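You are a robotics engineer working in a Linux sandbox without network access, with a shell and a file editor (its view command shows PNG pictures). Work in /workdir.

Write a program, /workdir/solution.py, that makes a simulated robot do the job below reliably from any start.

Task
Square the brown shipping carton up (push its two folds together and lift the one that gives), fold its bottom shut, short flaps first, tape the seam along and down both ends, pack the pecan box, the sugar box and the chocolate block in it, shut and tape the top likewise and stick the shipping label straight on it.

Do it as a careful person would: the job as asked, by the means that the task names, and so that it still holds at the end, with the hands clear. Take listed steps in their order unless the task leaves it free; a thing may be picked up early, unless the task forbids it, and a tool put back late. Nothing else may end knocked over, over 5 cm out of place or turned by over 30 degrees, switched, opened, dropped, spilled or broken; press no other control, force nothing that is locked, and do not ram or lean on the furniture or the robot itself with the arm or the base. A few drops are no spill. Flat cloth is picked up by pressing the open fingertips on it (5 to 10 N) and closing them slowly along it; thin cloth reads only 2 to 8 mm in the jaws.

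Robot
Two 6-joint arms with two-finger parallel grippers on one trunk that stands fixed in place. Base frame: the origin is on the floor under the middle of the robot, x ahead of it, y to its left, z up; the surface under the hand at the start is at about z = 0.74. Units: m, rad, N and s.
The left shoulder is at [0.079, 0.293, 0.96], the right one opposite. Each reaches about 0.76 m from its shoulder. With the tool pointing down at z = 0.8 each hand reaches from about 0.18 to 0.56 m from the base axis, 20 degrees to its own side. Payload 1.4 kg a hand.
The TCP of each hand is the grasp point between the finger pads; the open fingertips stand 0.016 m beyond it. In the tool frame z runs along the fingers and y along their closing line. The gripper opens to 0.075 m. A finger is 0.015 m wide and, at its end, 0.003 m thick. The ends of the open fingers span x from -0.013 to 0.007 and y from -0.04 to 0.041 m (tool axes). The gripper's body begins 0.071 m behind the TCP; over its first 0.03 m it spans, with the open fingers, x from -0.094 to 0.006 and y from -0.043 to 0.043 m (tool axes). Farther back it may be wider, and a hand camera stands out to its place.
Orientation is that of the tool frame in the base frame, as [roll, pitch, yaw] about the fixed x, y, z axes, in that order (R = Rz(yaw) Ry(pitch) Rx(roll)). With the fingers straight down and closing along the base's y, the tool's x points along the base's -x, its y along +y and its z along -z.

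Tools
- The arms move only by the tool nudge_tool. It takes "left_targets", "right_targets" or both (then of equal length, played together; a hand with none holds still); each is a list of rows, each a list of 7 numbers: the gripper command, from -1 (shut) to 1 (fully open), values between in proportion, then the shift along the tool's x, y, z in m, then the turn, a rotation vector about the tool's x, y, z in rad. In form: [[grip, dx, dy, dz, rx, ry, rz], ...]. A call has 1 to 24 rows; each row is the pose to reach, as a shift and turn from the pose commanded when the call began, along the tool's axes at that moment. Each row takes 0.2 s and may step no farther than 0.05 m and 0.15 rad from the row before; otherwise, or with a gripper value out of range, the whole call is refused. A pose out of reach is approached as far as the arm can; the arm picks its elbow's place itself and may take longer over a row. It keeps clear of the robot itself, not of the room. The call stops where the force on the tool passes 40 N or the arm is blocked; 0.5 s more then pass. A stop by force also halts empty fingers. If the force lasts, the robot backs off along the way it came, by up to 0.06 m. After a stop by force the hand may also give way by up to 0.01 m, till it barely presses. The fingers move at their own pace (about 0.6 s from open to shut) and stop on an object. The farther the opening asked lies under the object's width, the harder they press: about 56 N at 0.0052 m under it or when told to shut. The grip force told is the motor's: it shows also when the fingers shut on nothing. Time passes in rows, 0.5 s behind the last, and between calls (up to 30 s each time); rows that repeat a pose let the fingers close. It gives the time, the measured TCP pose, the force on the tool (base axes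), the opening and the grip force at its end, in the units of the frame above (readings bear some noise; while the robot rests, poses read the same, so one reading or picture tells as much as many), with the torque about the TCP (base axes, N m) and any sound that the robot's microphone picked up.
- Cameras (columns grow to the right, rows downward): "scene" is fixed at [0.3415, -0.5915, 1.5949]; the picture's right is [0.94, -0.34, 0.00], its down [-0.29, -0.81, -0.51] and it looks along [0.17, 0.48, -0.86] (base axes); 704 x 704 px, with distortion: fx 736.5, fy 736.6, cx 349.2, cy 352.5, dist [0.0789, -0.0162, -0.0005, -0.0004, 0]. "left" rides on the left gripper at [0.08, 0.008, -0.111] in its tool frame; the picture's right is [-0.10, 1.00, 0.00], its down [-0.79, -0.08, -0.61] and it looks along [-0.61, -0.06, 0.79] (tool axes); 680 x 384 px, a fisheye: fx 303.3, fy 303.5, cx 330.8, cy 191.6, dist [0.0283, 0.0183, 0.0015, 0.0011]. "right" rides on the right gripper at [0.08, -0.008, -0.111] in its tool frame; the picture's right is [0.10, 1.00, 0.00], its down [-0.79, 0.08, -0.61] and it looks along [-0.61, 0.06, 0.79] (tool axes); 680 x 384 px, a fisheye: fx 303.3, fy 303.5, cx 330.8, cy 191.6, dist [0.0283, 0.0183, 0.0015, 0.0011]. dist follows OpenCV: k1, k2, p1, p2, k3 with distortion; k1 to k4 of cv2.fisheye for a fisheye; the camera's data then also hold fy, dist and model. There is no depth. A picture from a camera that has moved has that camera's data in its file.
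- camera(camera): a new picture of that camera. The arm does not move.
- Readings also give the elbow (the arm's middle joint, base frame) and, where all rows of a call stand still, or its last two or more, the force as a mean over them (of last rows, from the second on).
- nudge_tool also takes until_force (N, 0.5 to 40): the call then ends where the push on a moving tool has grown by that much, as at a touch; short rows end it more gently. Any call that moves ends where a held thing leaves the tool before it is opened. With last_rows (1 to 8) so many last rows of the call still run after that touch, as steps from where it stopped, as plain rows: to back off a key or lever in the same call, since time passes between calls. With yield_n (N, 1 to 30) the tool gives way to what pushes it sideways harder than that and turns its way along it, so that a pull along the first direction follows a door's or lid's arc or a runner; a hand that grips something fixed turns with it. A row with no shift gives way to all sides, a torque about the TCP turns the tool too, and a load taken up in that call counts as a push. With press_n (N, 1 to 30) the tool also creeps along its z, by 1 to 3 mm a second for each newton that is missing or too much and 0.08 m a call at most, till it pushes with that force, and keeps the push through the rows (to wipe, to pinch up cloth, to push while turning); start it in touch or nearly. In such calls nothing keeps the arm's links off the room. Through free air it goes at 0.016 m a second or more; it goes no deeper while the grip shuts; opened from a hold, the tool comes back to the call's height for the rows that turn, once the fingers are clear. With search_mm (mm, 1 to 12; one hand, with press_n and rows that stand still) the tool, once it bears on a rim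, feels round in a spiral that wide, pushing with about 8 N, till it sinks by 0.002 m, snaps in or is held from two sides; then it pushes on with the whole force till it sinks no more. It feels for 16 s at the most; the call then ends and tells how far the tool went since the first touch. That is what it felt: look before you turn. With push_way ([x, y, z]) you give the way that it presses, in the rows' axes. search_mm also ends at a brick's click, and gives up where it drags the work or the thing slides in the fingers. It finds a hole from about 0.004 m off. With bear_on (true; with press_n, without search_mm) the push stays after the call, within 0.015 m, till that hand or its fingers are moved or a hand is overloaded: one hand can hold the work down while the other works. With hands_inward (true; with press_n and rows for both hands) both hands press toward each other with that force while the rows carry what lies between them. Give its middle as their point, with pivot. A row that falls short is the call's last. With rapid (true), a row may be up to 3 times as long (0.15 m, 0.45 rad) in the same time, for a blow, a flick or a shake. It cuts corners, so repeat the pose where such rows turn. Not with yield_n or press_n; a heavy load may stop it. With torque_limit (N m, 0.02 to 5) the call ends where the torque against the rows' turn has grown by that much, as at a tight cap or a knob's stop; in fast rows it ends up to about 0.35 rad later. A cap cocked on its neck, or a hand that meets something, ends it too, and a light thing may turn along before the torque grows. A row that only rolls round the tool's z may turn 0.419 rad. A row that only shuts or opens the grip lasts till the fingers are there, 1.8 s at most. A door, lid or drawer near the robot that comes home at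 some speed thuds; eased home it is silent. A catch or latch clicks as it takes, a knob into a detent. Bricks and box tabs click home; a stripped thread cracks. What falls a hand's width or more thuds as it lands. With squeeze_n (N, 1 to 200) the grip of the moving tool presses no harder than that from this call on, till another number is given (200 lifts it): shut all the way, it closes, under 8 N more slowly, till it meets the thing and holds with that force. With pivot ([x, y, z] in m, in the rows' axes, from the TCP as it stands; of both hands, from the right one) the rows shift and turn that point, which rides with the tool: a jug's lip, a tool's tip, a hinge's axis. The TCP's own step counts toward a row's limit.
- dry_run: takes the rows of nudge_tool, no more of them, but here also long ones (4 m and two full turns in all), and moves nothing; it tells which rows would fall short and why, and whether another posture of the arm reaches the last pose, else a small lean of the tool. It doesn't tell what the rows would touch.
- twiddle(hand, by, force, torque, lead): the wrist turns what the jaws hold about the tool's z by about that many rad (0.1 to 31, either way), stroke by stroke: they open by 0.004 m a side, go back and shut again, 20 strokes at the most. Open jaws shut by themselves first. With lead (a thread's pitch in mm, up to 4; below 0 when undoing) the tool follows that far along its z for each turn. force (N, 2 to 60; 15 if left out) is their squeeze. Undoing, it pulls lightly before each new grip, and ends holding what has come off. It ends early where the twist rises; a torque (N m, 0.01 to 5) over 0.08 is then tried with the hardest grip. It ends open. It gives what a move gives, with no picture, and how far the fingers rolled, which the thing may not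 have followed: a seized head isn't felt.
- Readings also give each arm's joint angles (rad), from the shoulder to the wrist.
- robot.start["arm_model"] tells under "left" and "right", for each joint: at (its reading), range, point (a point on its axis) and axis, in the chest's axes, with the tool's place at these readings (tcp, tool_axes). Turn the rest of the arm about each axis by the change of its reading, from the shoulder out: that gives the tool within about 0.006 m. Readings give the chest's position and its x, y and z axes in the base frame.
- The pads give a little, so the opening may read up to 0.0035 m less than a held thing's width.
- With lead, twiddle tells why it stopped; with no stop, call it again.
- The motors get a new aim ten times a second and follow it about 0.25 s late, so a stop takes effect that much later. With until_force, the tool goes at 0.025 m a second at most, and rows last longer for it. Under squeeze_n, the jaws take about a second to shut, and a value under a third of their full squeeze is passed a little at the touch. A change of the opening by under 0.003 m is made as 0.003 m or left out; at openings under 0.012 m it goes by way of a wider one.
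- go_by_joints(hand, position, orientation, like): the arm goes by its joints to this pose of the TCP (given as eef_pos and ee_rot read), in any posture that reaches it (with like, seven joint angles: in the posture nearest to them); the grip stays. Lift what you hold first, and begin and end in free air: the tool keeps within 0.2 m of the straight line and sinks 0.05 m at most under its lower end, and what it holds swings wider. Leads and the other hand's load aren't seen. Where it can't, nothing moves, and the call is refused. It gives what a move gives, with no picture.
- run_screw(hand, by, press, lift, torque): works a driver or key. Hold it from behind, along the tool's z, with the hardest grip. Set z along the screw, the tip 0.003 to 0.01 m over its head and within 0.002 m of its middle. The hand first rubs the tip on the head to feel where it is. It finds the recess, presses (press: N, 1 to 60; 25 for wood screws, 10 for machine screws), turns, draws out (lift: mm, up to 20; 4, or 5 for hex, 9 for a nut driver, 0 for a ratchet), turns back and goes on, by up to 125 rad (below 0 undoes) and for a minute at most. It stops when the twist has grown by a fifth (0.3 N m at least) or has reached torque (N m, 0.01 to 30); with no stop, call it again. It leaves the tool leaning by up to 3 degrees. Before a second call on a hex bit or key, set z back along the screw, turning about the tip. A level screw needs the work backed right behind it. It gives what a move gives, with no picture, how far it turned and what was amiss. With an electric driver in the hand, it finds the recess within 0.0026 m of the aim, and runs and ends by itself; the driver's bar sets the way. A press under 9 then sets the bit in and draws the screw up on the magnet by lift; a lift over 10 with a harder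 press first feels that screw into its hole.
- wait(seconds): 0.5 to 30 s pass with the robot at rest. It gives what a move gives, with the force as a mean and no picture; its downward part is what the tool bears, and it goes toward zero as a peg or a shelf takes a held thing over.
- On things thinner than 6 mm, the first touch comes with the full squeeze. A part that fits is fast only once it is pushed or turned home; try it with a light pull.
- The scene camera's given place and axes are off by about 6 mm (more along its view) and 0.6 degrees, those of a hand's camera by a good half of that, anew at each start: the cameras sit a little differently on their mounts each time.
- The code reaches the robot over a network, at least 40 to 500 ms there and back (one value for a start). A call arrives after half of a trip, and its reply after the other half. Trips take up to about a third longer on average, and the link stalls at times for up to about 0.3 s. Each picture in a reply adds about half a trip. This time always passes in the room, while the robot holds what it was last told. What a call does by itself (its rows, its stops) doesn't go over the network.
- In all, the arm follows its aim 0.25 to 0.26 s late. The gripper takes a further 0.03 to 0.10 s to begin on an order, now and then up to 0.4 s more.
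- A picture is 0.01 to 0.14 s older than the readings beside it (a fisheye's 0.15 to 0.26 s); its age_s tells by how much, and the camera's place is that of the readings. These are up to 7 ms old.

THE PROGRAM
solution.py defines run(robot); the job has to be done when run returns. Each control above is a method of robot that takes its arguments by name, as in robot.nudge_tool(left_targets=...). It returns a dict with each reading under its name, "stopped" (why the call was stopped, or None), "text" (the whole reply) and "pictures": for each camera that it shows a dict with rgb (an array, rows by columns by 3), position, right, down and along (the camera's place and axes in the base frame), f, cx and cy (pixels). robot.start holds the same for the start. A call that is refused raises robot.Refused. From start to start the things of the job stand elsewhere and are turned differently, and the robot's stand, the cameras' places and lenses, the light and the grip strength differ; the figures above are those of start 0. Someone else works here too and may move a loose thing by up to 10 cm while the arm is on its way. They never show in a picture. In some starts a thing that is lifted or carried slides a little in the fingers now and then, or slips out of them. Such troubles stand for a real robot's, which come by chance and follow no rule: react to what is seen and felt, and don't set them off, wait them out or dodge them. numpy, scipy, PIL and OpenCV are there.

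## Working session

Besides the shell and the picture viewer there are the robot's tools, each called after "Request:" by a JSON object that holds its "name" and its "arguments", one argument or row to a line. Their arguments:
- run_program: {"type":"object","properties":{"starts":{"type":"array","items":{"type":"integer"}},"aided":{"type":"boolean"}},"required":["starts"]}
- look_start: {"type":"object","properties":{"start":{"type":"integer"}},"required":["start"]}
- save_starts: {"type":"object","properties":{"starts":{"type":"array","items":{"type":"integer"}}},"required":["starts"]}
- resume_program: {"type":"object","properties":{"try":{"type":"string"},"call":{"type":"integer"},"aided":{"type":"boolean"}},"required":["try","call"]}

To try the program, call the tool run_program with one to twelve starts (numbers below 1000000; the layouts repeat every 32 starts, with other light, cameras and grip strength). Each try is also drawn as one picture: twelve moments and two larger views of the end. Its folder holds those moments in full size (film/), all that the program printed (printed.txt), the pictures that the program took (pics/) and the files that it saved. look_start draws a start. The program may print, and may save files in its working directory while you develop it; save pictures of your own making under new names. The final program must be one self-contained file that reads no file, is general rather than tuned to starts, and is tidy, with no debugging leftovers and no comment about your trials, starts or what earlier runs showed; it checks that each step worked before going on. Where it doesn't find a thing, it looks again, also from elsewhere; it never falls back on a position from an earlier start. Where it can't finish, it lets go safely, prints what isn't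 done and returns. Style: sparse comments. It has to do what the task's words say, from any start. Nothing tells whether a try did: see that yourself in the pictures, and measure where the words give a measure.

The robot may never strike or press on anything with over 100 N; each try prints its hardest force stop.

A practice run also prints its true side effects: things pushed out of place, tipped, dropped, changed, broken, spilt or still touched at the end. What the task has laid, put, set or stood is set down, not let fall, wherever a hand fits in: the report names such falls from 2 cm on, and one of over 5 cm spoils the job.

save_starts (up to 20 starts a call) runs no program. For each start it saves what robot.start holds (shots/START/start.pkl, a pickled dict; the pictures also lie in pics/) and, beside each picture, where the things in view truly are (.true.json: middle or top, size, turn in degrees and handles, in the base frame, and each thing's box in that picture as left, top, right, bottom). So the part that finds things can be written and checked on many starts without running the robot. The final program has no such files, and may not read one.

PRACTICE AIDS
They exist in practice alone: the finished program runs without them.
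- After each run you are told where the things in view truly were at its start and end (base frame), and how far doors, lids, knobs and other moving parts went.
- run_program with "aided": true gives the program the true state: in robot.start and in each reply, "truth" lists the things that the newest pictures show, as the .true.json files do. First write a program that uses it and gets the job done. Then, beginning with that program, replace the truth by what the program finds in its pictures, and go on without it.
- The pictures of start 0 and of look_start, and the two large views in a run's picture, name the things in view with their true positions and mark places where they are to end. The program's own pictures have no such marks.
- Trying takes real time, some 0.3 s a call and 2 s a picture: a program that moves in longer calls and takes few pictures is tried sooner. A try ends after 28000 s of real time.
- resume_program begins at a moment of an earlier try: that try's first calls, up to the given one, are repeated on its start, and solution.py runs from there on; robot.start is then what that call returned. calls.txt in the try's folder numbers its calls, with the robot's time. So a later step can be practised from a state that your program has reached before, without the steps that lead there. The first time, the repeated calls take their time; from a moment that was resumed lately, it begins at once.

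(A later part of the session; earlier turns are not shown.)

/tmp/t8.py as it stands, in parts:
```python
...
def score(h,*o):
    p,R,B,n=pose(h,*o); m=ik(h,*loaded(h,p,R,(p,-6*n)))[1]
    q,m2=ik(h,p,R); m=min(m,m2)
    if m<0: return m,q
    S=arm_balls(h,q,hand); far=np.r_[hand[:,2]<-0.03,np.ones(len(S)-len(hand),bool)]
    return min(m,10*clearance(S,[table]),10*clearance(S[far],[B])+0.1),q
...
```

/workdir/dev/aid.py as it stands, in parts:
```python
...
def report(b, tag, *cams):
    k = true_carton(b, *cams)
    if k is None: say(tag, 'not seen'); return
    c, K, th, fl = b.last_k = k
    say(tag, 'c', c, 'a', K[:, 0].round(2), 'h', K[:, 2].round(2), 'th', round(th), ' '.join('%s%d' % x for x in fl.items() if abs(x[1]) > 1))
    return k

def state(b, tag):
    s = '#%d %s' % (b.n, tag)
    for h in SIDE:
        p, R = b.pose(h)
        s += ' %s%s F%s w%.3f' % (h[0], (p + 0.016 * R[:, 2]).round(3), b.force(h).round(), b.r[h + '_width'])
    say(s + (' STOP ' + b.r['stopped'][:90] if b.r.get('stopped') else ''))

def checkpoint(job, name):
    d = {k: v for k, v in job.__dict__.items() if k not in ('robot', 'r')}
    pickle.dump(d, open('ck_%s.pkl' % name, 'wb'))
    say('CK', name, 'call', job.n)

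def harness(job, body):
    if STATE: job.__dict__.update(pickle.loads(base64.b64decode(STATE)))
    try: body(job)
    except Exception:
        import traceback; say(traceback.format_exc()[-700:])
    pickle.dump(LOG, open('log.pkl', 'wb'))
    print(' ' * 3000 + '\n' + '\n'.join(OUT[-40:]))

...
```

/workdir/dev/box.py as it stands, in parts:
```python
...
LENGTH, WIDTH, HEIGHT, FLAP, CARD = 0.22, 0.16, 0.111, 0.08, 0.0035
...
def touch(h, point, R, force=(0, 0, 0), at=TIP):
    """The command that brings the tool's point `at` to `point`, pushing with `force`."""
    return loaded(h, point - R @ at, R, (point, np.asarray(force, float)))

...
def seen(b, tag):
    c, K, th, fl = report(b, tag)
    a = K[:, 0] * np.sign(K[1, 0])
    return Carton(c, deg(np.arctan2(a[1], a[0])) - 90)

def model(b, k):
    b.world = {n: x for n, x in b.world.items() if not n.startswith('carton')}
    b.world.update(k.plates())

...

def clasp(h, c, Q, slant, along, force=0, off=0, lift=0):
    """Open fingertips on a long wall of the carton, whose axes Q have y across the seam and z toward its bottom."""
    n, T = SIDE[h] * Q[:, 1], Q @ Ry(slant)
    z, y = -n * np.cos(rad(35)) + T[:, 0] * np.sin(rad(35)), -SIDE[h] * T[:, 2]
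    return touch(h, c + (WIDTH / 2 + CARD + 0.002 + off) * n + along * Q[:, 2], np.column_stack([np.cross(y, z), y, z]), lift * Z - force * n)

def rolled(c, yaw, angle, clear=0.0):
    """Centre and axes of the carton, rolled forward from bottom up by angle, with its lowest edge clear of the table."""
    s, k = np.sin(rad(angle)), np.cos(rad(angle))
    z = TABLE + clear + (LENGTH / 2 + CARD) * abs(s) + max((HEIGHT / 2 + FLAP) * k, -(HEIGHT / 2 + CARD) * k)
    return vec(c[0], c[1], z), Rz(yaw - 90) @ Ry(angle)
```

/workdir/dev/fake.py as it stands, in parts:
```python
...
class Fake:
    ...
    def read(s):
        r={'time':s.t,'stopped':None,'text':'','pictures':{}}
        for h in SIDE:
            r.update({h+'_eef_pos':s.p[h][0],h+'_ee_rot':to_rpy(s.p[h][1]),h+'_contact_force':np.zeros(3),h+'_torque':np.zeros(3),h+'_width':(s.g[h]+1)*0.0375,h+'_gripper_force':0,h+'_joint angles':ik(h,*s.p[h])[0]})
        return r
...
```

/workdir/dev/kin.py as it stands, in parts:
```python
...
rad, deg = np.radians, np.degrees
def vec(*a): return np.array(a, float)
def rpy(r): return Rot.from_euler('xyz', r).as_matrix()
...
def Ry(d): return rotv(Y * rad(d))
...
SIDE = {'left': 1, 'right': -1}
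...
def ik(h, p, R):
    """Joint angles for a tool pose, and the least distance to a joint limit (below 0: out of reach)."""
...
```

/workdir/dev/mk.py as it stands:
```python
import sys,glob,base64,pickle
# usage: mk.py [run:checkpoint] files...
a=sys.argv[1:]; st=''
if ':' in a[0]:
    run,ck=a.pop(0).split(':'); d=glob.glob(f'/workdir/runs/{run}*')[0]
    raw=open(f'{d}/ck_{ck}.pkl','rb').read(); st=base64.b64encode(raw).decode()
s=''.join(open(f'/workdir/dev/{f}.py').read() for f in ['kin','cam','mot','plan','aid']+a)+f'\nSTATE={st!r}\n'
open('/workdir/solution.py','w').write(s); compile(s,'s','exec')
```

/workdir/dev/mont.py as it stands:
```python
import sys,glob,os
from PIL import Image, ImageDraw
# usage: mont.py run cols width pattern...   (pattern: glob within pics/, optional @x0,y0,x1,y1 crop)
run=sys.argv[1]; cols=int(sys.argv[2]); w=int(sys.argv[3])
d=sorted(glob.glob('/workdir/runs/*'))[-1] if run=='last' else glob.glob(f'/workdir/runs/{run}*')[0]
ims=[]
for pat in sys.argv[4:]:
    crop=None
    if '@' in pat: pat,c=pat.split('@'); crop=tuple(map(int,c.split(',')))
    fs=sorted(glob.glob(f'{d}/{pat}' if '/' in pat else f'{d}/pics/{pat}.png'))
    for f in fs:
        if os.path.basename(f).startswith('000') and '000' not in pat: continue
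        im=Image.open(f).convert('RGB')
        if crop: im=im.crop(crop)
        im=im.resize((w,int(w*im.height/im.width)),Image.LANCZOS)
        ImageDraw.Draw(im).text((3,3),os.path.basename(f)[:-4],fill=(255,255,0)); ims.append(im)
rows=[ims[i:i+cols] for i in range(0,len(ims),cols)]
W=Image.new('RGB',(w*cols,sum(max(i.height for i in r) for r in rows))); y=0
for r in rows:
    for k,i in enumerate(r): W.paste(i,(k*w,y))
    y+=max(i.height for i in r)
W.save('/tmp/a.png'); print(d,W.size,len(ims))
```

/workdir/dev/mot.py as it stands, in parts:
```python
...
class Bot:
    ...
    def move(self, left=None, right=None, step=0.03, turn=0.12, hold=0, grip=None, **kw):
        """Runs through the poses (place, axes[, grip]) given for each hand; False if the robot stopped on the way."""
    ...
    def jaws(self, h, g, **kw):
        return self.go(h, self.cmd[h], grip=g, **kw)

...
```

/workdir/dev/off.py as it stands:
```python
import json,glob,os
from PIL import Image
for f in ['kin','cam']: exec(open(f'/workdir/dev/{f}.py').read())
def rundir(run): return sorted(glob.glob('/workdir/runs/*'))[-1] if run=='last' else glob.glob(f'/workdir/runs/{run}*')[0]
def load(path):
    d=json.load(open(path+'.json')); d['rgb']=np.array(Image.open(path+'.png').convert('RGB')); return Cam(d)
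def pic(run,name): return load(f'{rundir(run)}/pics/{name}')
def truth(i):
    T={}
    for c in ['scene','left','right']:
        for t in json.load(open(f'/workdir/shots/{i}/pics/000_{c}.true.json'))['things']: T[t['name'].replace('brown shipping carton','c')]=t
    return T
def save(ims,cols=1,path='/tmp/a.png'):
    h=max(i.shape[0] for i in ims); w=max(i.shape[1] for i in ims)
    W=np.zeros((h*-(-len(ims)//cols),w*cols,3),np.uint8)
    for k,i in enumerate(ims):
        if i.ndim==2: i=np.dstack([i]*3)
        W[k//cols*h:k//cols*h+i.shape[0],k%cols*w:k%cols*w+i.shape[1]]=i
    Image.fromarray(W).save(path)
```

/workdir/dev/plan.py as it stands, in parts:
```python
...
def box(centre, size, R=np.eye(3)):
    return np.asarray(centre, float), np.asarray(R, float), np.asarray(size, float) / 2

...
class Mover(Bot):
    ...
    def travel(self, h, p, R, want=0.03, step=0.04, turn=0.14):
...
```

Request:
{"name": "resume_program", "arguments": {
  "try": "043_start27",
  "call": 271,
  "aided": true
}}

```text
start 27: the program ran to its end; ended at 457 s after 36 calls; force stops 0; side effects: none; picture: runs/044_start27/film.png
truly, at the start (base frame, m): brown shipping carton middle [0.425, 0.1, 0.742], turned -90.0 degrees; pecan box middle [0.436, 0.316, 0.762], turned 87.0 degrees; brown shipping carton inside top [0.375, 0.1, 0.823], turned -90.0 degrees; sugar box middle [0.275, -0.273, 0.762], turned 75.0 degrees; chocolate block middle [0.29, 0.36, 0.753], turned -92.0 degrees; shipping label middle [0.518, 0.31, 0.815], turned -90.0 degrees; brown shipping carton back bottom flap middle [0.329, -0.06, 0.751], turned to 0.0 degrees (shut 90.0, open 0.0); brown shipping carton right bottom flap middle [0.333, -0.09, 0.745], turned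 to -0.0 degrees (shut 90.0, open 0.0); brown shipping carton left bottom flap middle [0.333, 0.13, 0.748], turned to 0.0 degrees (shut 90.0, open 0.0); brown shipping carton back wall middle [0.425, -0.06, 0.751], turned to 178.0 degrees (shut 90.0, open 0.0); brown shipping carton front bottom flap middle [0.329, 0.1, 0.742], turned to 0.0 degrees (shut 90.0, open 0.0); brown shipping carton left wall middle [0.425, 0.13, 0.748], turned to 2.0 degrees (shut 90.0, open 0.0); label feeder middle [0.544, 0.31, 0.777], turned -90.0 degrees; brown shipping carton right wall middle [0.425, -0.09, 0.745], turned to 2.0 degrees (shut 90.0, open 0.0); brown shipping carton left top flap middle [0.517, 0.13, 0.748], turned to 0.0 degrees (shut 90.0, open 0.0); brown shipping carton back top flap middle [0.521, -0.06, 0.751], turned to 0.0 degrees (shut 90.0, open 0.0)
truly, at the end (base frame, m): brown shipping carton middle [0.484, -0.084, 0.876], turned 1.0 degrees; pecan box middle [0.436, 0.316, 0.762], turned 87.0 degrees; brown shipping carton inside top [0.484, -0.002, 0.926], turned 1.0 degrees; sugar box middle [0.275, -0.273, 0.762], turned 75.0 degrees; chocolate block middle [0.29, 0.36, 0.753], turned -92.0 degrees; shipping label middle [0.518, 0.31, 0.815], turned -90.0 degrees; brown shipping carton back wall middle [0.477, 0.08, 0.876], turned to 87.8 degrees (shut 90.0, open 0.0); brown shipping carton back top flap middle [0.477, 0.076, 0.78], turned to 5.0 degrees (shut 90.0, open 0.0); brown shipping carton front top flap middle [0.484, -0.083, 0.78], turned to 0.9 degrees (shut 90.0, open 0.0); brown shipping carton front bottom flap middle [0.484, -0.043, 0.932], turned to 90.2 degrees (shut 90.0, open 0.0); brown shipping carton back bottom flap middle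 [0.477, 0.039, 0.932], turned to 90.2 degrees (shut 90.0, open 0.0); brown shipping carton left wall middle [0.369, -0.003, 0.876], turned to 92.2 degrees (shut 90.0, open 0.0); brown shipping carton left top flap middle [0.369, -0.003, 0.784], turned to -0.0 degrees (shut 90.0, open 0.0); brown shipping carton left bottom flap middle [0.409, -0.001, 0.926], turned to 92.7 degrees (shut 90.0, open 0.0); brown shipping carton right bottom flap middle [0.552, -0.003, 0.928], turned to 90.6 degrees (shut 90.0, open 0.0); brown shipping carton right wall middle [0.592, -0.001, 0.876], turned to 92.2 degrees (shut 90.0, open 0.0)
truly, parts that move: brown shipping carton back bottom flap turns from 90 (shut) to 0 (open) degrees: 0 at the start, 0 to 90.4 on the way, 90.2 at the end; brown shipping carton right bottom flap turns from 90 (shut) to 0 (open) degrees: -0 at the start, -0 to 91.2 on the way, 90.6 at the end; brown shipping carton left bottom flap turns from 90 (shut) to 0 (open) degrees: 0 at the start, 0 to 93.5 on the way, 92.7 at the end; brown shipping carton back wall turns from 90 (shut) to 0 (open) degrees: 178 at the start, 87.8 to 178 on the way, 87.8 at the end; brown shipping carton front bottom flap turns from 90 (shut) to 0 (open) degrees: 0 at the start, 0 to 90.3 on the way, 90.2 at the end; brown shipping carton left wall turns from 90 (shut) to 0 (open) degrees: 2 at the start, 2 to 92.2 on the way, 92.2 at the end; brown shipping carton right wall turns from 90 (shut) to 0 (open) degrees: 2 at the start, 2 to 92.2 on the way, 92.2 at the end; brown shipping carton left top flap turns from 90 (shut) to 0 (open) degrees: 0 at the start, 0 to 0 on the way, -0 at the end
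                                                                                                                                                                                                                                                                                                                                                                                                                                                         
start c [0.459 0.006 0.876] a [-0.95  0.3   0.  ] h [-0. -0. -1.] th 92 bb90 bt6 fb90 lb94 rb91
#276 down l[0.339 0.299 1.015] F[ 0. -1.  0.] w0.000 r[ 0.53  -0.389  0.757] F[-2. -1.  2.] w0.022
gun ([0.525, -0.337, 0.769], 75.0)
CK laid call 279
#284 clasp l[0.483 0.088 0.874] F[1. 6. 0.] w0.071 r[ 0.433 -0.076  0.877] F[-2. -6.  1.] w0.071
   c [0.464 0.003 0.877] a [-0.97  0.25  0.  ] h [-0. -0. -1.] th 92 bb90 bt6 fb90 lb94 rb91
#286 yawed l[0.443 0.081 0.885] F[ 0.  5. -2.] w0.071 r[ 0.451 -0.084  0.892] F[ 0. -4. -1.] w0.071
   c [ 0.458 -0.001  0.884] a [-0.99 -0.17 -0.01] h [-0.01  0.09 -1.  ] th 92 bb90 bt6 fb90 lb94 rb91
#288 roll l[0.445 0.081 0.931] F[-3.  6.  0.] w0.071 r[ 0.45  -0.083  0.934] F[ 1. -6.  0.] w0.071
   c [0.459 0.001 0.876] a [-1.  -0.1  0. ] h [-0. -0. -1.] th 92 bb90 bt6 fb90 lb93 rb91
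#290 roll l[0.479 0.078 0.945] F[-1.  6. 12.] w0.071 r[ 0.448 -0.083  0.876] F[-2. -5.  1.] w0.071
   c [ 0.462 -0.002  0.876] a [-1.   -0.02  0.  ] h [-0. -0. -1.] th 92 bb90 bt4 fb90 ft2 lb93 rb91
set c [0.462 0.02  0.883] a [-1.   -0.02  0.  ] h [-0.   -0.11 -0.99] th 92 bb90 bt9 fb90 lb93 rb91
CK roll0 call 293
#298 clasp l[0.42  0.083 0.855] F[-0.  5. -0.] w0.071 r[ 0.422 -0.084  0.856] F[-0. -5. -1.] w0.071
   c [ 0.464 -0.002  0.877] a [-1.   -0.02  0.  ] h [-0. -0. -1.] th 92 bb90 bt5 fb90 lb93 rb91
#300 yawed l[0.421 0.082 0.865] F[-0.  5. -0.] w0.071 r[ 0.424 -0.084  0.868] F[ 1. -5. -2.] w0.071
   c [0.473 0.003 0.882] a [-0.99 -0.12  0.01] h [-0.02  0.06 -1.  ] th 92 bb90 bt5 fb90 lb93 rb91
#302 roll l[0.432 0.083 0.897] F[-1.  6. -1.] w0.071 r[ 0.432 -0.084  0.895] F[-2. -4. -0.] w0.071
   c [ 0.48  -0.002  0.877] a [-1.   -0.01 -0.  ] h [-0.    0.01 -1.  ] th 92 bb90 bt5 fb90 lb93 rb91
#304 roll l[0.45  0.083 0.84 ] F[-2.  6.  1.] w0.071 r[ 0.451 -0.082  0.842] F[ 1. -5. -1.] w0.071
   c [ 0.48  -0.002  0.877] a [-1.   -0.01  0.  ] h [-0.   -0.01 -1.  ] th 92 bb90 bt5 fb90 lb93 rb91
set c [ 0.481 -0.002  0.876] a [-1.   -0.01  0.  ] h [-0. -0. -1.] th 92 bb90 bt5 fb90 lb93 rb91
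CK roll90 call 307
```

```bash
cd /workdir; ls runs/044*/pics | grep png | tr '\n' ' '; python3 dev/mont.py 044 3 420 '3[3-4]*_scene@100,100,600,600'
```

```text
323_scene.png 324_scene.png 331_scene.png 337_scene.png 339_scene.png 341_scene.png 343_scene.png 345_scene.png 351_scene.png 353_scene.png 355_scene.png 357_scene.png 359_scene.png /workdir/runs/044_start27 (1260, 840) 6
```

View /tmp/a.png

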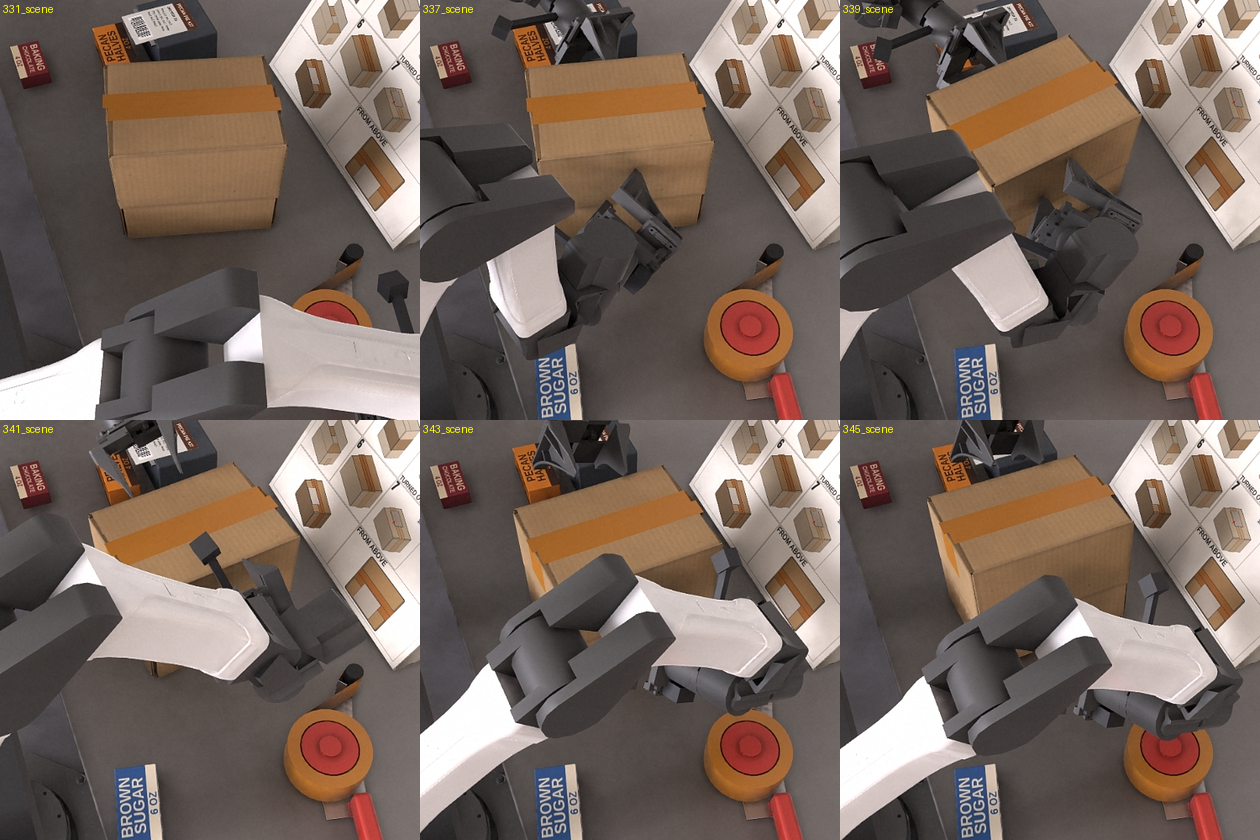

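```bash
cd /workdir/dev; cat > e21.py <<'E'
def body(b):
    k=seen(b,'start'); k.angles.update(left=90,right=90,near=90,far=90); model(b,k)
    def both(grip,*ways,**kw): return b.move(**{h:[clasp(h,*rolled(*w[:4]),*grip,*w[4:]) for w in ways] for h in SIDE},**kw)
    c,yaw=k.c,k.yaw; home=vec(0.45,0); F=13
    for start,grip in ((0,(30,0)),(90,(-60,-0.025))):
        for h in SIDE:
            b.jaws(h,0.9*SIDE[h] if h=='left' else -1); b.travel(h,*clasp(h,*rolled(c,yaw,start),*grip,off=0.03))
        both(grip,(c,yaw,start,0,0,0),(c,yaw,start,0,F,0),step=0.01); state(b,'clasp'); report(b,'  ','scene')
        both(grip,((c[:2]+home)/2,(yaw+90)/2,start,0.008,F,0,0.5),(home,90,start,0.012,F,0,0.5),step=0.01,turn=0.06); state(b,'yawed'); report(b,'  ','scene')
        for part in ((10,20,30,45),(55,65,75,85,90)):
            both(grip,*[(home,90,start+a,0.012,F,0,0.5) for a in part],step=0.012,turn=0.07); state(b,'roll'); r=report(b,'  ','scene')
            if r and abs(r[1][2,2]+np.cos(rad(start+part[-1])))>0.3: return
        both(grip,(home,90,start+90,-0.004,F,0),(home,90,start+90,-0.002,0,0),(home,90,start+90,0,0,0.03),step=0.008); r=report(b,'set')
        c,yaw=home,90
        C,Q=rolled(c,yaw,start+90); b.world={n:x for n,x in b.world.items() if not n.startswith('carton')}; b.world['carton']=box(C-0.038*Q[:,2],[0.227,0.167,0.195],Q)
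        checkpoint(b,'roll%d'%start)
def run(robot): harness(Mover(robot),body)
E
cd ..; python3 dev/mk.py 044:laid box tp e21; python3 dev/fake.py 0.459 0.006 0.876 162 -1
```

```text
(no output)
```

Request:
{"name": "resume_program", "arguments": {
  "try": "044_start27",
  "call": 279,
  "aided": true
}}

```text
start 27: the program ran to its end; ended at 430 s after 13 calls; force stops 0; side effects: kit carton is still touched; kit carton back is still touched; kit carton back bottom is still touched; picture: runs/045_start27/film.png
truly, at the start (base frame, m): brown shipping carton middle [0.425, 0.1, 0.742], turned -90.0 degrees; pecan box middle [0.436, 0.316, 0.762], turned 87.0 degrees; brown shipping carton inside top [0.375, 0.1, 0.823], turned -90.0 degrees; sugar box middle [0.275, -0.273, 0.762], turned 75.0 degrees; chocolate block middle [0.29, 0.36, 0.753], turned -92.0 degrees; shipping label middle [0.518, 0.31, 0.815], turned -90.0 degrees; brown shipping carton back bottom flap middle [0.329, -0.06, 0.751], turned to 0.0 degrees (shut 90.0, open 0.0); brown shipping carton right bottom flap middle [0.333, -0.09, 0.745], turned to -0.0 degrees (shut 90.0, open 0.0); brown shipping carton left bottom flap middle [0.333, 0.13, 0.748], turned to 0.0 degrees (shut 90.0, open 0.0); brown shipping carton back wall middle [0.425, -0.06, 0.751], turned to 178.0 degrees (shut 90.0, open 0.0); brown shipping carton front bottom flap middle [0.329, 0.1, 0.742], turned to 0.0 degrees (shut 90.0, open 0.0); brown shipping carton left wall middle [0.425, 0.13, 0.748], turned to 2.0 degrees (shut 90.0, open 0.0); label feeder middle [0.544, 0.31, 0.777], turned -90.0 degrees; brown shipping carton right wall middle [0.425, -0.09, 0.745], turned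 to 2.0 degrees (shut 90.0, open 0.0); brown shipping carton left top flap middle [0.517, 0.13, 0.748], turned to 0.0 degrees (shut 90.0, open 0.0); brown shipping carton back top flap middle [0.521, -0.06, 0.751], turned to 0.0 degrees (shut 90.0, open 0.0)
truly, at the end (base frame, m): brown shipping carton middle [0.469, -0.086, 0.876], turned -8.0 degrees; pecan box middle [0.436, 0.316, 0.762], turned 87.0 degrees; brown shipping carton inside top [0.48, -0.005, 0.926], turned -8.0 degrees; sugar box middle [0.275, -0.273, 0.762], turned 75.0 degrees; chocolate block middle [0.29, 0.36, 0.753], turned -92.0 degrees; shipping label middle [0.518, 0.31, 0.815], turned -90.0 degrees; brown shipping carton back wall middle [0.484, 0.077, 0.876], turned to 87.8 degrees (shut 90.0, open 0.0); brown shipping carton back bottom flap middle [0.479, 0.037, 0.932], turned to 90.3 degrees (shut 90.0, open 0.0); brown shipping carton front bottom flap middle [0.474, -0.045, 0.932], turned to 90.2 degrees (shut 90.0, open 0.0); brown shipping carton front top flap middle [0.469, -0.085, 0.78], turned to 1.1 degrees (shut 90.0, open 0.0); brown shipping carton left bottom flap middle [0.406, 0.007, 0.926], turned to 92.8 degrees (shut 90.0, open 0.0); brown shipping carton right bottom flap middle [0.547, -0.015, 0.928], turned to 90.9 degrees (shut 90.0, open 0.0); brown shipping carton left wall middle [0.366, 0.011, 0.876], turned to 92.2 degrees (shut 90.0, open 0.0); brown shipping carton right wall middle [0.588, -0.019, 0.876], turned to 92.2 degrees (shut 90.0, open 0.0); brown shipping carton back top flap middle [0.484, 0.074, 0.78], turned to 4.8 degrees (shut 90.0, open 0.0); brown shipping carton left top flap middle [0.366, 0.011, 0.784], turned to 0.0 degrees (shut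 90.0, open 0.0)
truly, parts that move: brown shipping carton back bottom flap turns from 90 (shut) to 0 (open) degrees: 0 at the start, 0 to 90.4 on the way, 90.3 at the end; brown shipping carton right bottom flap turns from 90 (shut) to 0 (open) degrees: -0 at the start, -0 to 91.2 on the way, 90.9 at the end; brown shipping carton left bottom flap turns from 90 (shut) to 0 (open) degrees: 0 at the start, 0 to 93.5 on the way, 92.8 at the end; brown shipping carton back wall turns from 90 (shut) to 0 (open) degrees: 178 at the start, 87.8 to 178 on the way, 87.8 at the end; brown shipping carton front bottom flap turns from 90 (shut) to 0 (open) degrees: 0 at the start, 0 to 90.2 on the way, 90.2 at the end; brown shipping carton left wall turns from 90 (shut) to 0 (open) degrees: 2 at the start, 2 to 92.2 on the way, 92.2 at the end; brown shipping carton right wall turns from 90 (shut) to 0 (open) degrees: 2 at the start, 2 to 92.2 on the way, 92.2 at the end; brown shipping carton left top flap turns from 90 (shut) to 0 (open) degrees: 0 at the start, 0 to 0 on the way, 0 at the end
                                                                                                                                                                                                                                                                                                                                                                                                                                                                                                                                                                                                                                                                                                                                                                                                                                                                                                                                                                                                                                                                                                                                                                                                                                                                                                                                             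                                                                                                                                                                                                                                                                                                                        
start c [0.458 0.006 0.876] a [-0.95  0.3   0.  ] h [-0. -0. -1.] th 92 bb90 bt6 fb90 lb94
#285 clasp l[0.479 0.087 0.877] F[ 2. 12.  2.] w0.071 r[ 0.429 -0.074  0.875] F[ -4. -13.   1.] w0.000
   c [0.461 0.003 0.878] a [-0.97  0.25 -0.  ] h [ 0.01  0.02 -1.  ] th 92 bb90 bt5 fb90 lb94 rb91
#287 yawed l[0.426 0.07  0.895] F[-3. 10. -0.] w0.071 r[ 0.456 -0.085  0.889] F[ 4. -9. -3.] w0.000
   c [ 0.448 -0.007  0.89 ] a [-0.96 -0.27 -0.02] h [-0.02  0.15 -0.99] th 92 bb90 bt5 fb90 lb94 rb91
#289 roll l[0.441 0.073 0.95 ] F[-3. 12.  2.] w0.071 r[ 0.45  -0.085  0.919] F[  1. -12.  -3.] w0.000
   c [0.463 0.006 0.894] a [-1.   -0.09  0.01] h [-0.03  0.27 -0.96] th 92 bb90 bt5 fb90 lb93 rb91
#291 roll l[0.469 0.077 0.923] F[ 2. 11.  7.] w0.071 r[ 0.446 -0.081  0.871] F[ -3. -12.   0.] w0.000
   c [ 0.477 -0.004  0.876] a [-0.99  0.13  0.  ] h [-0. -0. -1.] th 92 bb90 bt5 fb90 lb93 rb91
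```

```bash
cd /workdir; cat > /tmp/lg.py <<'E'
import sys
exec(open('/workdir/dev/off.py').read())
L=pickle.load(open(rundir(sys.argv[1])+'/log.pkl','rb'))
for cmd,r in L[int(sys.argv[2]):]:
    s='t%.0f'%r['time']
    for h in SIDE:
        p,R=np.array(r[h+'_eef_pos']),rpy(r[h+'_ee_rot'])
        s+=' | y%s z%s dq%s'%(R[:,1].round(2),R[:,2].round(2),(ik(h,*cmd[h][:2])[0]-ik(h,p,R)[0]).round(2))
    print(s)
E
python3 /tmp/lg.py 045 -4; ls runs/045*/pics | grep png | tr '\n' ' '; python3 dev/mont.py 045 2 560 '3[3-4][1-9]_scene@150,60,600,460'
```

```text
t420 | y[-0.49  0.14 -0.86] z[ 0.2  -0.94 -0.27] dq[ 0.08 -0.    0.01  0.02 -0.05 -0.  ] | y[ 0.48 -0.14  0.86] z[ 0.71  0.64 -0.29] dq[ 0.04 -0.01 -0.03 -0.05 -0.08  0.  ]
t422 | y[-0.52  0.02 -0.86] z[ 0.38 -0.89 -0.25] dq[ 0.04 -0.01 -0.01 -0.02  0.02 -0.01] | y[ 0.48 -0.    0.88] z[ 0.52  0.8  -0.28] dq[ 0.06 -0.   -0.   -0.   -0.13 -0.  ]
t426 | y[-0.96  0.03 -0.28] z[ 0.11 -0.87 -0.48] dq[ 0.04  0.02 -0.01 -0.01 -0.01  0.  ] | y[0.97 0.   0.26] z[ 0.15  0.8  -0.58] dq[ 0.05 -0.01 -0.01 -0.02 -0.14 -0.  ]
t429 | y[-0.88  0.01  0.48] z[-0.2  -0.92 -0.34] dq[ 0.07  0.05  0.   -0.02  0.1  -0.03] | y[ 0.87  0.01 -0.5 ] z[-0.29  0.83 -0.49] dq[ 0.05  0.01 -0.02 -0.01 -0.08 -0.  ]
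333_scene.png 334_scene.png 340_scene.png 342_scene.png 344_scene.png 346_scene.png /workdir/runs/045_start27 (1120, 1491) 5
```

View /tmp/a.png

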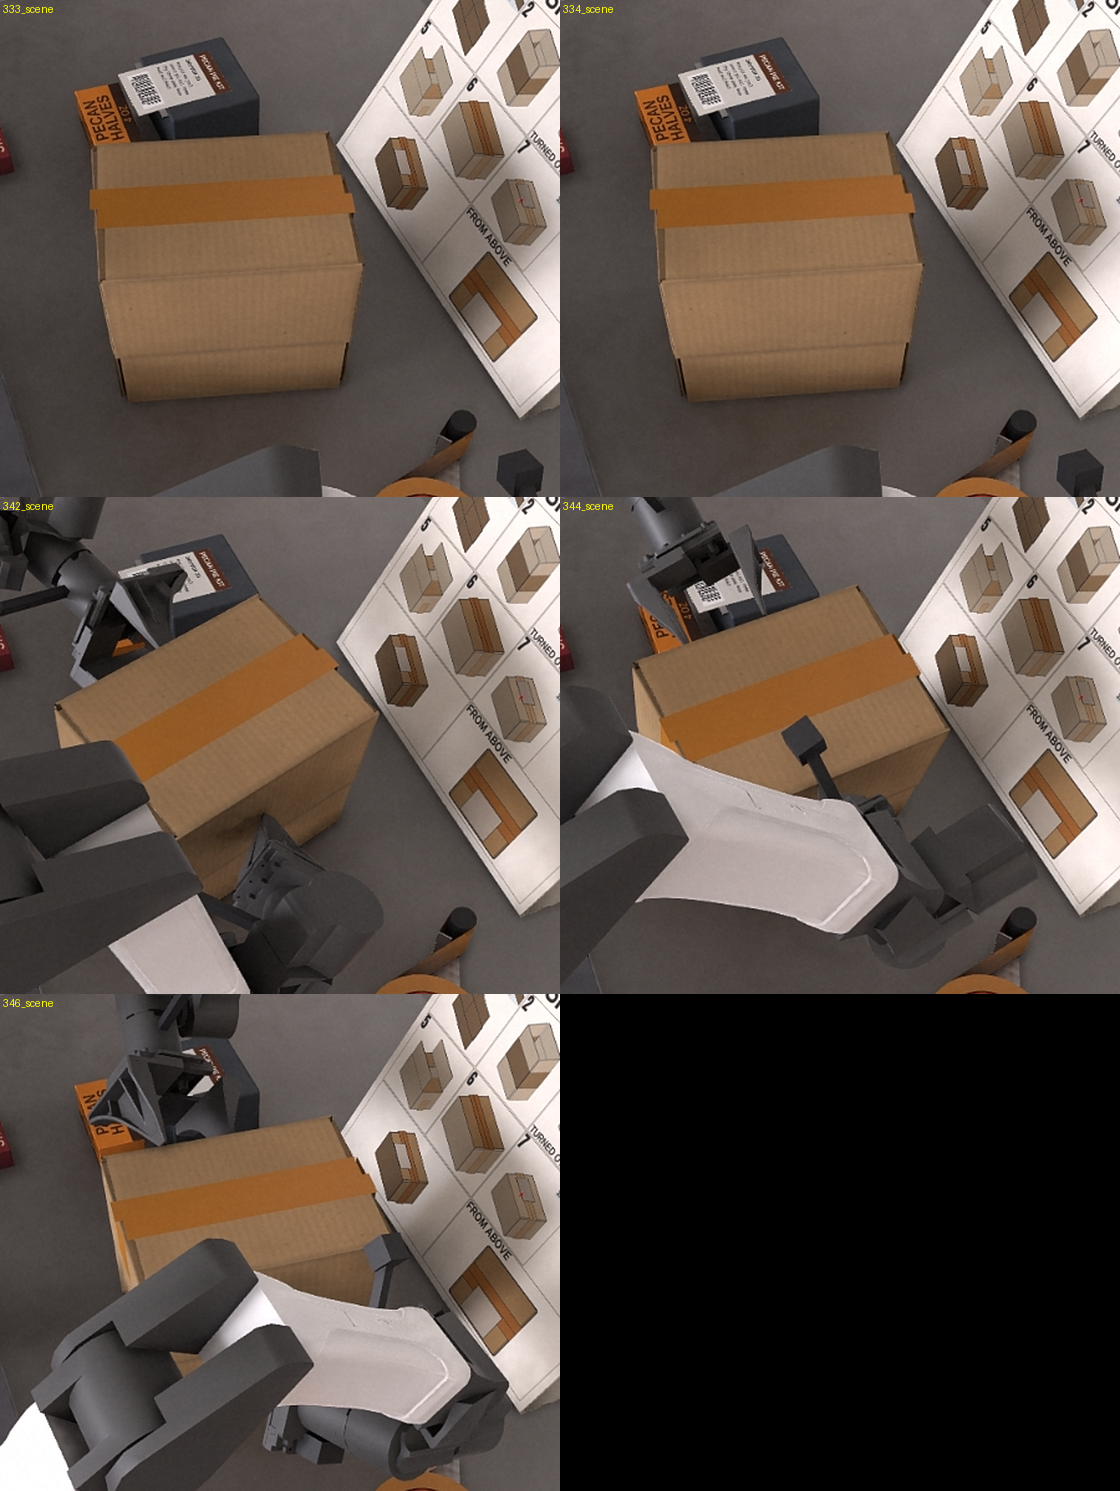

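```bash
cd /tmp; sed -n '1,/return min(m,10/p' t7.py > t8.py; cat >> t8.py <<'E'
for yaw in (70,80,90):
 for lo,up in ((0,0.0),(90,0.02)):
  for h in SIDE:
    if yaw==90 and h=='right': continue
    s=''
    for phi0 in range(-40,101,10):
        r=max((round(float(min(score(h,yaw,ph,phi0-lo,a,sg,up)[0] for ph in np.linspace(lo,lo+90,4))),2),sg,a) for sg in (1,-1) for a in (15,25,35,45,55))
        if r[0]>0: s+=' %d:%.2f(%d,%d)'%(phi0,*r)
    print(yaw,lo,h,s)
E
python3 t8.py
```

```text
70 0 left  0:0.14(-1,35)
70 0 right  20:0.04(-1,35) 30:0.15(-1,25) 40:0.17(-1,25) 50:0.28(-1,15) 60:0.23(-1,15) 70:0.18(-1,15) 80:0.16(-1,15) 90:0.03(-1,15)
70 90 left  0:0.05(-1,35) 10:0.04(-1,55)
70 90 right  30:0.05(-1,35) 40:0.17(-1,25) 50:0.17(-1,25) 60:0.23(-1,15) 70:0.18(-1,15) 80:0.16(-1,15)
80 0 left  0:0.13(-1,15) 10:0.29(-1,35) 20:0.13(-1,25)
80 0 right  20:0.05(-1,35) 30:0.17(-1,25) 40:0.18(-1,15) 50:0.17(-1,25) 60:0.14(-1,25) 70:0.05(-1,15) 80:0.01(-1,15)
80 90 left  0:0.11(-1,15) 10:0.22(-1,25) 20:0.19(-1,35)
80 90 right  30:0.08(-1,25) 40:0.17(-1,25) 50:0.17(-1,25) 60:0.14(-1,25) 70:0.05(-1,15) 80:0.01(-1,15)
90 0 left  0:0.07(-1,15) 10:0.20(-1,15) 20:0.30(-1,35) 30:0.30(-1,35) 40:0.25(-1,25) 50:0.18(-1,15) 60:0.03(-1,15)
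90 90 left  10:0.06(-1,15) 20:0.18(-1,35) 30:0.27(-1,45) 40:0.16(-1,35) 50:0.11(1,15) 60:0.02(-1,15)
```

```bash
cd /tmp; sed -n '1,/return min(m,10/p' t7.py > t8.py; cat >> t8.py <<'E'
for h,phi0,a in (('left',8,30),('left',5,25),('right',60,22),('right',65,18),('right',70,18)):
  for yaw in (66,74,78,82):
    print(h,phi0,a,yaw,[round(float(score(h,yaw,ph,phi0,a,-1,0.0)[0]),2) for ph in (0,22,45,67,90)],'second',[round(float(score(h,yaw,ph,phi0-90,a,-1,0.02)[0]),2) for ph in (90,112,135,157,180)])
for ph in (0,45,90): print(score('left',78,ph,8,30,-1,0)[1],score('right',78,ph,62,20,-1,0)[1])
E
python3 t8.py
```

```text
left 8 30 66 [0.14, 0.23, 0.35, 0.07, -0.43] second [0.12, 0.22, 0.36, 0.21, -0.43]
left 8 30 74 [0.26, 0.3, 0.37, 0.41, 0.1] second [0.25, 0.3, 0.37, 0.41, 0.17]
left 8 30 78 [0.33, 0.36, 0.4, 0.41, 0.31] second [0.22, 0.35, 0.4, 0.41, 0.32]
left 8 30 82 [0.24, 0.41, 0.41, 0.41, 0.41] second [0.12, 0.41, 0.41, 0.41, 0.32]
left 5 25 66 [0.06, 0.16, 0.28, -0.03, -0.44] second [0.04, 0.15, 0.29, 0.1, -0.47]
left 5 25 74 [0.18, 0.22, 0.29, 0.36, 0.11] second [0.17, 0.21, 0.29, 0.37, 0.18]
left 5 25 78 [0.25, 0.27, 0.31, 0.36, 0.34] second [0.19, 0.27, 0.31, 0.36, 0.25]
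left 5 25 82 [0.22, 0.33, 0.35, 0.37, 0.39] second [0.09, 0.33, 0.35, 0.37, 0.25]
right 60 22 66 [0.21, 0.21, 0.21, 0.21, 0.21] second [0.21, 0.21, 0.21, 0.21, 0.21]
right 60 22 74 [0.21, 0.21, 0.21, 0.21, 0.15] second [0.21, 0.21, 0.21, 0.21, 0.15]
right 60 22 78 [0.21, 0.21, 0.21, 0.21, 0.12] second [0.21, 0.21, 0.21, 0.21, 0.12]
right 60 22 82 [0.21, 0.21, 0.21, 0.21, 0.12] second [0.21, 0.21, 0.21, 0.21, 0.12]
right 65 18 66 [0.26, 0.26, 0.26, 0.26, 0.24] second [0.26, 0.26, 0.26, 0.26, 0.24]
right 65 18 74 [0.26, 0.26, 0.26, 0.26, 0.13] second [0.26, 0.26, 0.26, 0.26, 0.13]
right 65 18 78 [0.26, 0.26, 0.26, 0.2, 0.09] second [0.26, 0.26, 0.26, 0.21, 0.09]
right 65 18 82 [0.26, 0.26, 0.26, 0.17, 0.07] second [0.26, 0.26, 0.26, 0.17, 0.07]
right 70 18 66 [0.26, 0.26, 0.26, 0.26, 0.22] second [0.26, 0.26, 0.26, 0.26, 0.22]
right 70 18 74 [0.26, 0.26, 0.26, 0.23, 0.1] second [0.26, 0.26, 0.26, 0.23, 0.1]
right 70 18 78 [0.26, 0.26, 0.26, 0.18, 0.06] second [0.26, 0.26, 0.26, 0.18, 0.06]
right 70 18 82 [0.26, 0.26, 0.24, 0.15, 0.04] second [0.26, 0.26, 0.25, 0.15, 0.04]
[ 0.0798  0.8427  2.1106 -1.2009  0.3956  1.5241] [ 0.2529  0.2584  2.4891 -0.6843  0.6929 -0.9064]
[0.0862 0.6187 1.7803 0.2939 0.4591 1.3474] [ 0.1587  0.349   1.9741  0.1759  0.4209 -0.5693]
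[0.0969 1.0476 1.196  1.2223 0.5496 1.3562] [ 0.1077  0.8719  1.5452  0.6865  0.1614 -0.425 ]
```

```bash
cd /workdir/dev; python3 - <<'E'
s=open('box.py').read()
a=s.index('def clasp'); e=s.index('def rolled')
s=s[:a]+'''def clasp(h, c, Q, start, along, force=0, off=0, lift=0):
    """Open fingertips on a long wall of the carton, whose axes Q have y across the seam and z toward its bottom.
    The two hands' jaw lines cross, so that the carton cannot tilt between them."""
    slant, lean = {'left': (6, 30), 'right': (64, 20)}[h]
    n, T = SIDE[h] * Q[:, 1], Q @ Ry(slant - start)
    z, y = -n * np.cos(rad(lean)) + T[:, 0] * np.sin(rad(lean)), -T[:, 2]
    return touch(h, c + (WIDTH / 2 + CARD + 0.002 + off) * n + along * Q[:, 2], np.column_stack([np.cross(y, z), y, z]), lift * Z - force * n)

'''+s[e:]
open('box.py','w').write(s)
E
cat > e21.py <<'E'
def body(b):
    k=seen(b,'start'); k.angles.update(left=90,right=90,near=90,far=90); model(b,k)
    def both(grip,*ways,**kw): return b.move(**{h:[clasp(h,*rolled(*w[:4]),*grip,*w[4:]) for w in ways] for h in SIDE},**kw)
    c,yaw=k.c,k.yaw; home=vec(0.45,0); F=9; Y0=75
    for start,grip in ((0,(0,-0.005)),(90,(90,-0.02))):
        for h in SIDE:
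            b.jaws(h,0.9); b.travel(h,*clasp(h,*rolled(c,yaw,start),*grip,off=0.03))
        both(grip,(c,yaw,start,0,0,0),(c,yaw,start,0,F,0),step=0.01); state(b,'clasp'); report(b,'  ','scene')
        both(grip,((c[:2]+home)/2,(yaw+Y0)/2,start,0.008,F,0,0.5),(home,Y0,start,0.012,F,0,0.5),step=0.01,turn=0.06); state(b,'yawed'); report(b,'  ','scene')
        for part in ((10,20,30,45),(55,65,75,85,90)):
            both(grip,*[(home,Y0,start+a,0.012,F,0,0.5) for a in part],step=0.012,turn=0.07); state(b,'roll'); r=report(b,'  ','scene')
            if r and abs(r[1][2,2]+np.cos(rad(start+part[-1])))>0.3: return
        both(grip,(home,Y0,start+90,-0.004,F,0),(home,Y0,start+90,-0.002,0,0),(home,Y0,start+90,0,0,0.03),step=0.008); r=report(b,'set')
        c,yaw=home,Y0
        C,Q=rolled(c,yaw,start+90); b.world={n:x for n,x in b.world.items() if not n.startswith('carton')}; b.world['carton']=box(C-0.038*Q[:,2],[0.227,0.167,0.195],Q)
        checkpoint(b,'roll%d'%start)
def run(robot): harness(Mover(robot),body)
E
cd ..; python3 dev/mk.py 044:laid box tp e21; python3 dev/fake.py 0.459 0.006 0.876 162 -1
```

```text
(no output)
```

Request:
{"name": "resume_program", "arguments": {
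  "try": "044_start27",
  "call": 279,
  "aided": true
}}

```text
start 27: the program ran to its end; ended at 432 s after 14 calls; force stops 0; side effects: kit carton is still touched; kit carton back is still touched; kit carton right bottom is still touched; picture: runs/046_start27/film.png
truly, at the start (base frame, m): brown shipping carton middle [0.425, 0.1, 0.742], turned -90.0 degrees; pecan box middle [0.436, 0.316, 0.762], turned 87.0 degrees; brown shipping carton inside top [0.375, 0.1, 0.823], turned -90.0 degrees; sugar box middle [0.275, -0.273, 0.762], turned 75.0 degrees; chocolate block middle [0.29, 0.36, 0.753], turned -92.0 degrees; shipping label middle [0.518, 0.31, 0.815], turned -90.0 degrees; brown shipping carton back bottom flap middle [0.329, -0.06, 0.751], turned to 0.0 degrees (shut 90.0, open 0.0); brown shipping carton right bottom flap middle [0.333, -0.09, 0.745], turned to -0.0 degrees (shut 90.0, open 0.0); brown shipping carton left bottom flap middle [0.333, 0.13, 0.748], turned to 0.0 degrees (shut 90.0, open 0.0); brown shipping carton back wall middle [0.425, -0.06, 0.751], turned to 178.0 degrees (shut 90.0, open 0.0); brown shipping carton front bottom flap middle [0.329, 0.1, 0.742], turned to 0.0 degrees (shut 90.0, open 0.0); brown shipping carton left wall middle [0.425, 0.13, 0.748], turned to 2.0 degrees (shut 90.0, open 0.0); label feeder middle [0.544, 0.31, 0.777], turned -90.0 degrees; brown shipping carton right wall middle [0.425, -0.09, 0.745], turned to 2.0 degrees (shut 90.0, open 0.0); brown shipping carton left top flap middle [0.517, 0.13, 0.748], turned to 0.0 degrees (shut 90.0, open 0.0); brown shipping carton back top flap middle [0.521, -0.06, 0.751], turned to 0.0 degrees (shut 90.0, open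 0.0)
truly, at the end (base frame, m): brown shipping carton middle [0.4, -0.092, 0.887], turned -1.0 degrees; pecan box middle [0.436, 0.316, 0.762], turned 87.0 degrees; brown shipping carton inside top [0.405, -0.009, 0.934], turned -1.0 degrees; sugar box middle [0.275, -0.273, 0.762], turned 75.0 degrees; chocolate block middle [0.29, 0.36, 0.753], turned -92.0 degrees; shipping label middle [0.518, 0.31, 0.815], turned -90.0 degrees; brown shipping carton front bottom flap middle [0.406, -0.05, 0.941], turned to 90.2 degrees (shut 90.0, open 0.0); brown shipping carton back bottom flap middle [0.4, 0.032, 0.939], turned to 90.3 degrees (shut 90.0, open 0.0); brown shipping carton right bottom flap middle [0.473, -0.012, 0.927], turned to 92.4 degrees (shut 90.0, open 0.0); brown shipping carton back wall middle [0.395, 0.071, 0.883], turned to 87.8 degrees (shut 90.0, open 0.0); brown shipping carton right wall middle [0.508, -0.012, 0.873], turned to 92.2 degrees (shut 90.0, open 0.0); brown shipping carton front top flap middle [0.39, -0.094, 0.791], turned to 0.4 degrees (shut 90.0, open 0.0); brown shipping carton left bottom flap middle [0.331, -0.007, 0.942], turned to 92.7 degrees (shut 90.0, open 0.0); brown shipping carton back top flap middle [0.385, 0.057, 0.789], turned to 16.6 degrees (shut 90.0, open 0.0); brown shipping carton left wall middle [0.286, -0.009, 0.896], turned to 92.2 degrees (shut 90.0, open 0.0); brown shipping carton left top flap middle [0.276, -0.012, 0.804], turned to 0.0 degrees (shut 90.0, open 0.0)
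truly, parts that move: brown shipping carton back bottom flap turns from 90 (shut) to 0 (open) degrees: 0 at the start, 0 to 90.4 on the way, 90.3 at the end; brown shipping carton right bottom flap turns from 90 (shut) to 0 (open) degrees: -0 at the start, -0 to 92.4 on the way, 92.4 at the end; brown shipping carton left bottom flap turns from 90 (shut) to 0 (open) degrees: 0 at the start, 0 to 93.5 on the way, 92.7 at the end; brown shipping carton back wall turns from 90 (shut) to 0 (open) degrees: 178 at the start, 87.8 to 178 on the way, 87.8 at the end; brown shipping carton front bottom flap turns from 90 (shut) to 0 (open) degrees: 0 at the start, 0 to 90.2 on the way, 90.2 at the end; brown shipping carton left wall turns from 90 (shut) to 0 (open) degrees: 2 at the start, 2 to 92.2 on the way, 92.2 at the end; brown shipping carton right wall turns from 90 (shut) to 0 (open) degrees: 2 at the start, 2 to 92.2 on the way, 92.2 at the end; brown shipping carton left top flap turns from 90 (shut) to 0 (open) degrees: 0 at the start, 0 to 0 on the way, 0 at the end
                                                                                                                                                                                                                                                                                                                                                                                                                                                                                                                                                                                                                                                                                                                                                                                                                                                                                                                                                                                                                                                                                                                                                                                                                                                                                                                                                              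                                                                                                                                                                                                                                                                                                      
start c [0.458 0.006 0.876] a [-0.95  0.3   0.  ] h [-0. -0. -1.] th 92 bb90 bt6 fb90 lb94
#286 clasp l[0.48  0.087 0.873] F[3. 9. 0.] w0.071 r[ 0.432 -0.073  0.873] F[-1. -8. -0.] w0.071
   c [0.46  0.002 0.877] a [-0.97  0.26  0.  ] h [-0.    0.01 -1.  ] th 92 bb90 bt5 fb90 lb94 rb91
#288 yawed l[0.467 0.082 0.877] F[ 2.  9. -2.] w0.071 r[ 0.427 -0.079  0.884] F[-2. -7. -2.] w0.071
   c [ 0.45  -0.002  0.881] a [-0.98  0.22 -0.01] h [ 0.01  0.01 -1.  ] th 92 bb90 bt5 fb90 lb94 rb91
#290 roll l[0.461 0.078 0.921] F[-2.  7. -1.] w0.071 r[ 0.429 -0.073  0.944] F[-0. -6.  2.] w0.071
   c [ 0.39  -0.001  0.893] a [-0.99  0.11  0.01] h [-0.04 -0.27 -0.96] th 92 bb90 bt5 fb90 lb93 rb91
#292 roll l[0.478 0.066 0.928] F[-1.  5.  9.] w0.071 r[ 0.437 -0.086  0.893] F[  2. -10.   4.] w0.071
   c [ 0.397 -0.011  0.884] a [-0.99  0.01  0.1 ] h [-0.1  -0.02 -0.99] th 92 bb90 bt17 fb90 lb93 rb92
```

```bash
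cd /workdir; python3 /tmp/lg.py 046 -5; ls runs/046*/film | tr '\n' ' '; python3 dev/mont.py 046 3 400 'film/0[4-9]*@120,0,520,300' 'film/1*@120,0,520,300' '345_scene@100,60,600,435'
```

```text
t421 | y[-0.09  0.03 -1.  ] z[ 0.22 -0.97 -0.05] dq[-0.    0.01 -0.    0.   -0.01  0.  ] | y[-0.86  0.28 -0.44] z[ 0.43  0.85 -0.31] dq[ 0.01 -0.01 -0.    0.01  0.   -0.  ]
t423 | y[-0.11  0.03 -0.99] z[ 0.19 -0.98 -0.05] dq[ 0.05  0.    0.    0.01 -0.03 -0.02] | y[-0.86  0.26 -0.44] z[ 0.42  0.86 -0.3 ] dq[ 0.03 -0.01 -0.02 -0.06 -0.05  0.  ]
t424 | y[-0.11  0.03 -0.99] z[ 0.23 -0.97 -0.05] dq[ 0.05 -0.02  0.    0.01 -0.03  0.  ] | y[-0.87  0.22 -0.45] z[ 0.38  0.87 -0.3 ] dq[ 0.03 -0.01 -0.02 -0.05 -0.07  0.  ]
t428 | y[-0.75  0.22 -0.62] z[ 0.05 -0.92 -0.39] dq[ 0.03 -0.01 -0.   -0.   -0.05  0.03] | y[-0.95  0.2   0.26] z[ 0.13  0.95 -0.28] dq[ 0.02  0.02 -0.01 -0.01 -0.01  0.01]
t432 | y[-0.97  0.24 -0.04] z[-0.21 -0.91 -0.36] dq[0.03 0.07 0.02 0.02 0.13 0.04] | y[-0.51  0.05  0.86] z[-0.05  1.   -0.08] dq[ 0.05  0.03 -0.    0.05  0.05 -0.02]
00_407s.png 01_407s.png 02_407s.png 03_407s.png 04_423s.png 05_423s.png 06_425s.png 07_425s.png 08_428s.png 09_432s.png 10_432s.png 11_432s.png /workdir/runs/046_start27 (1200, 900) 8
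```

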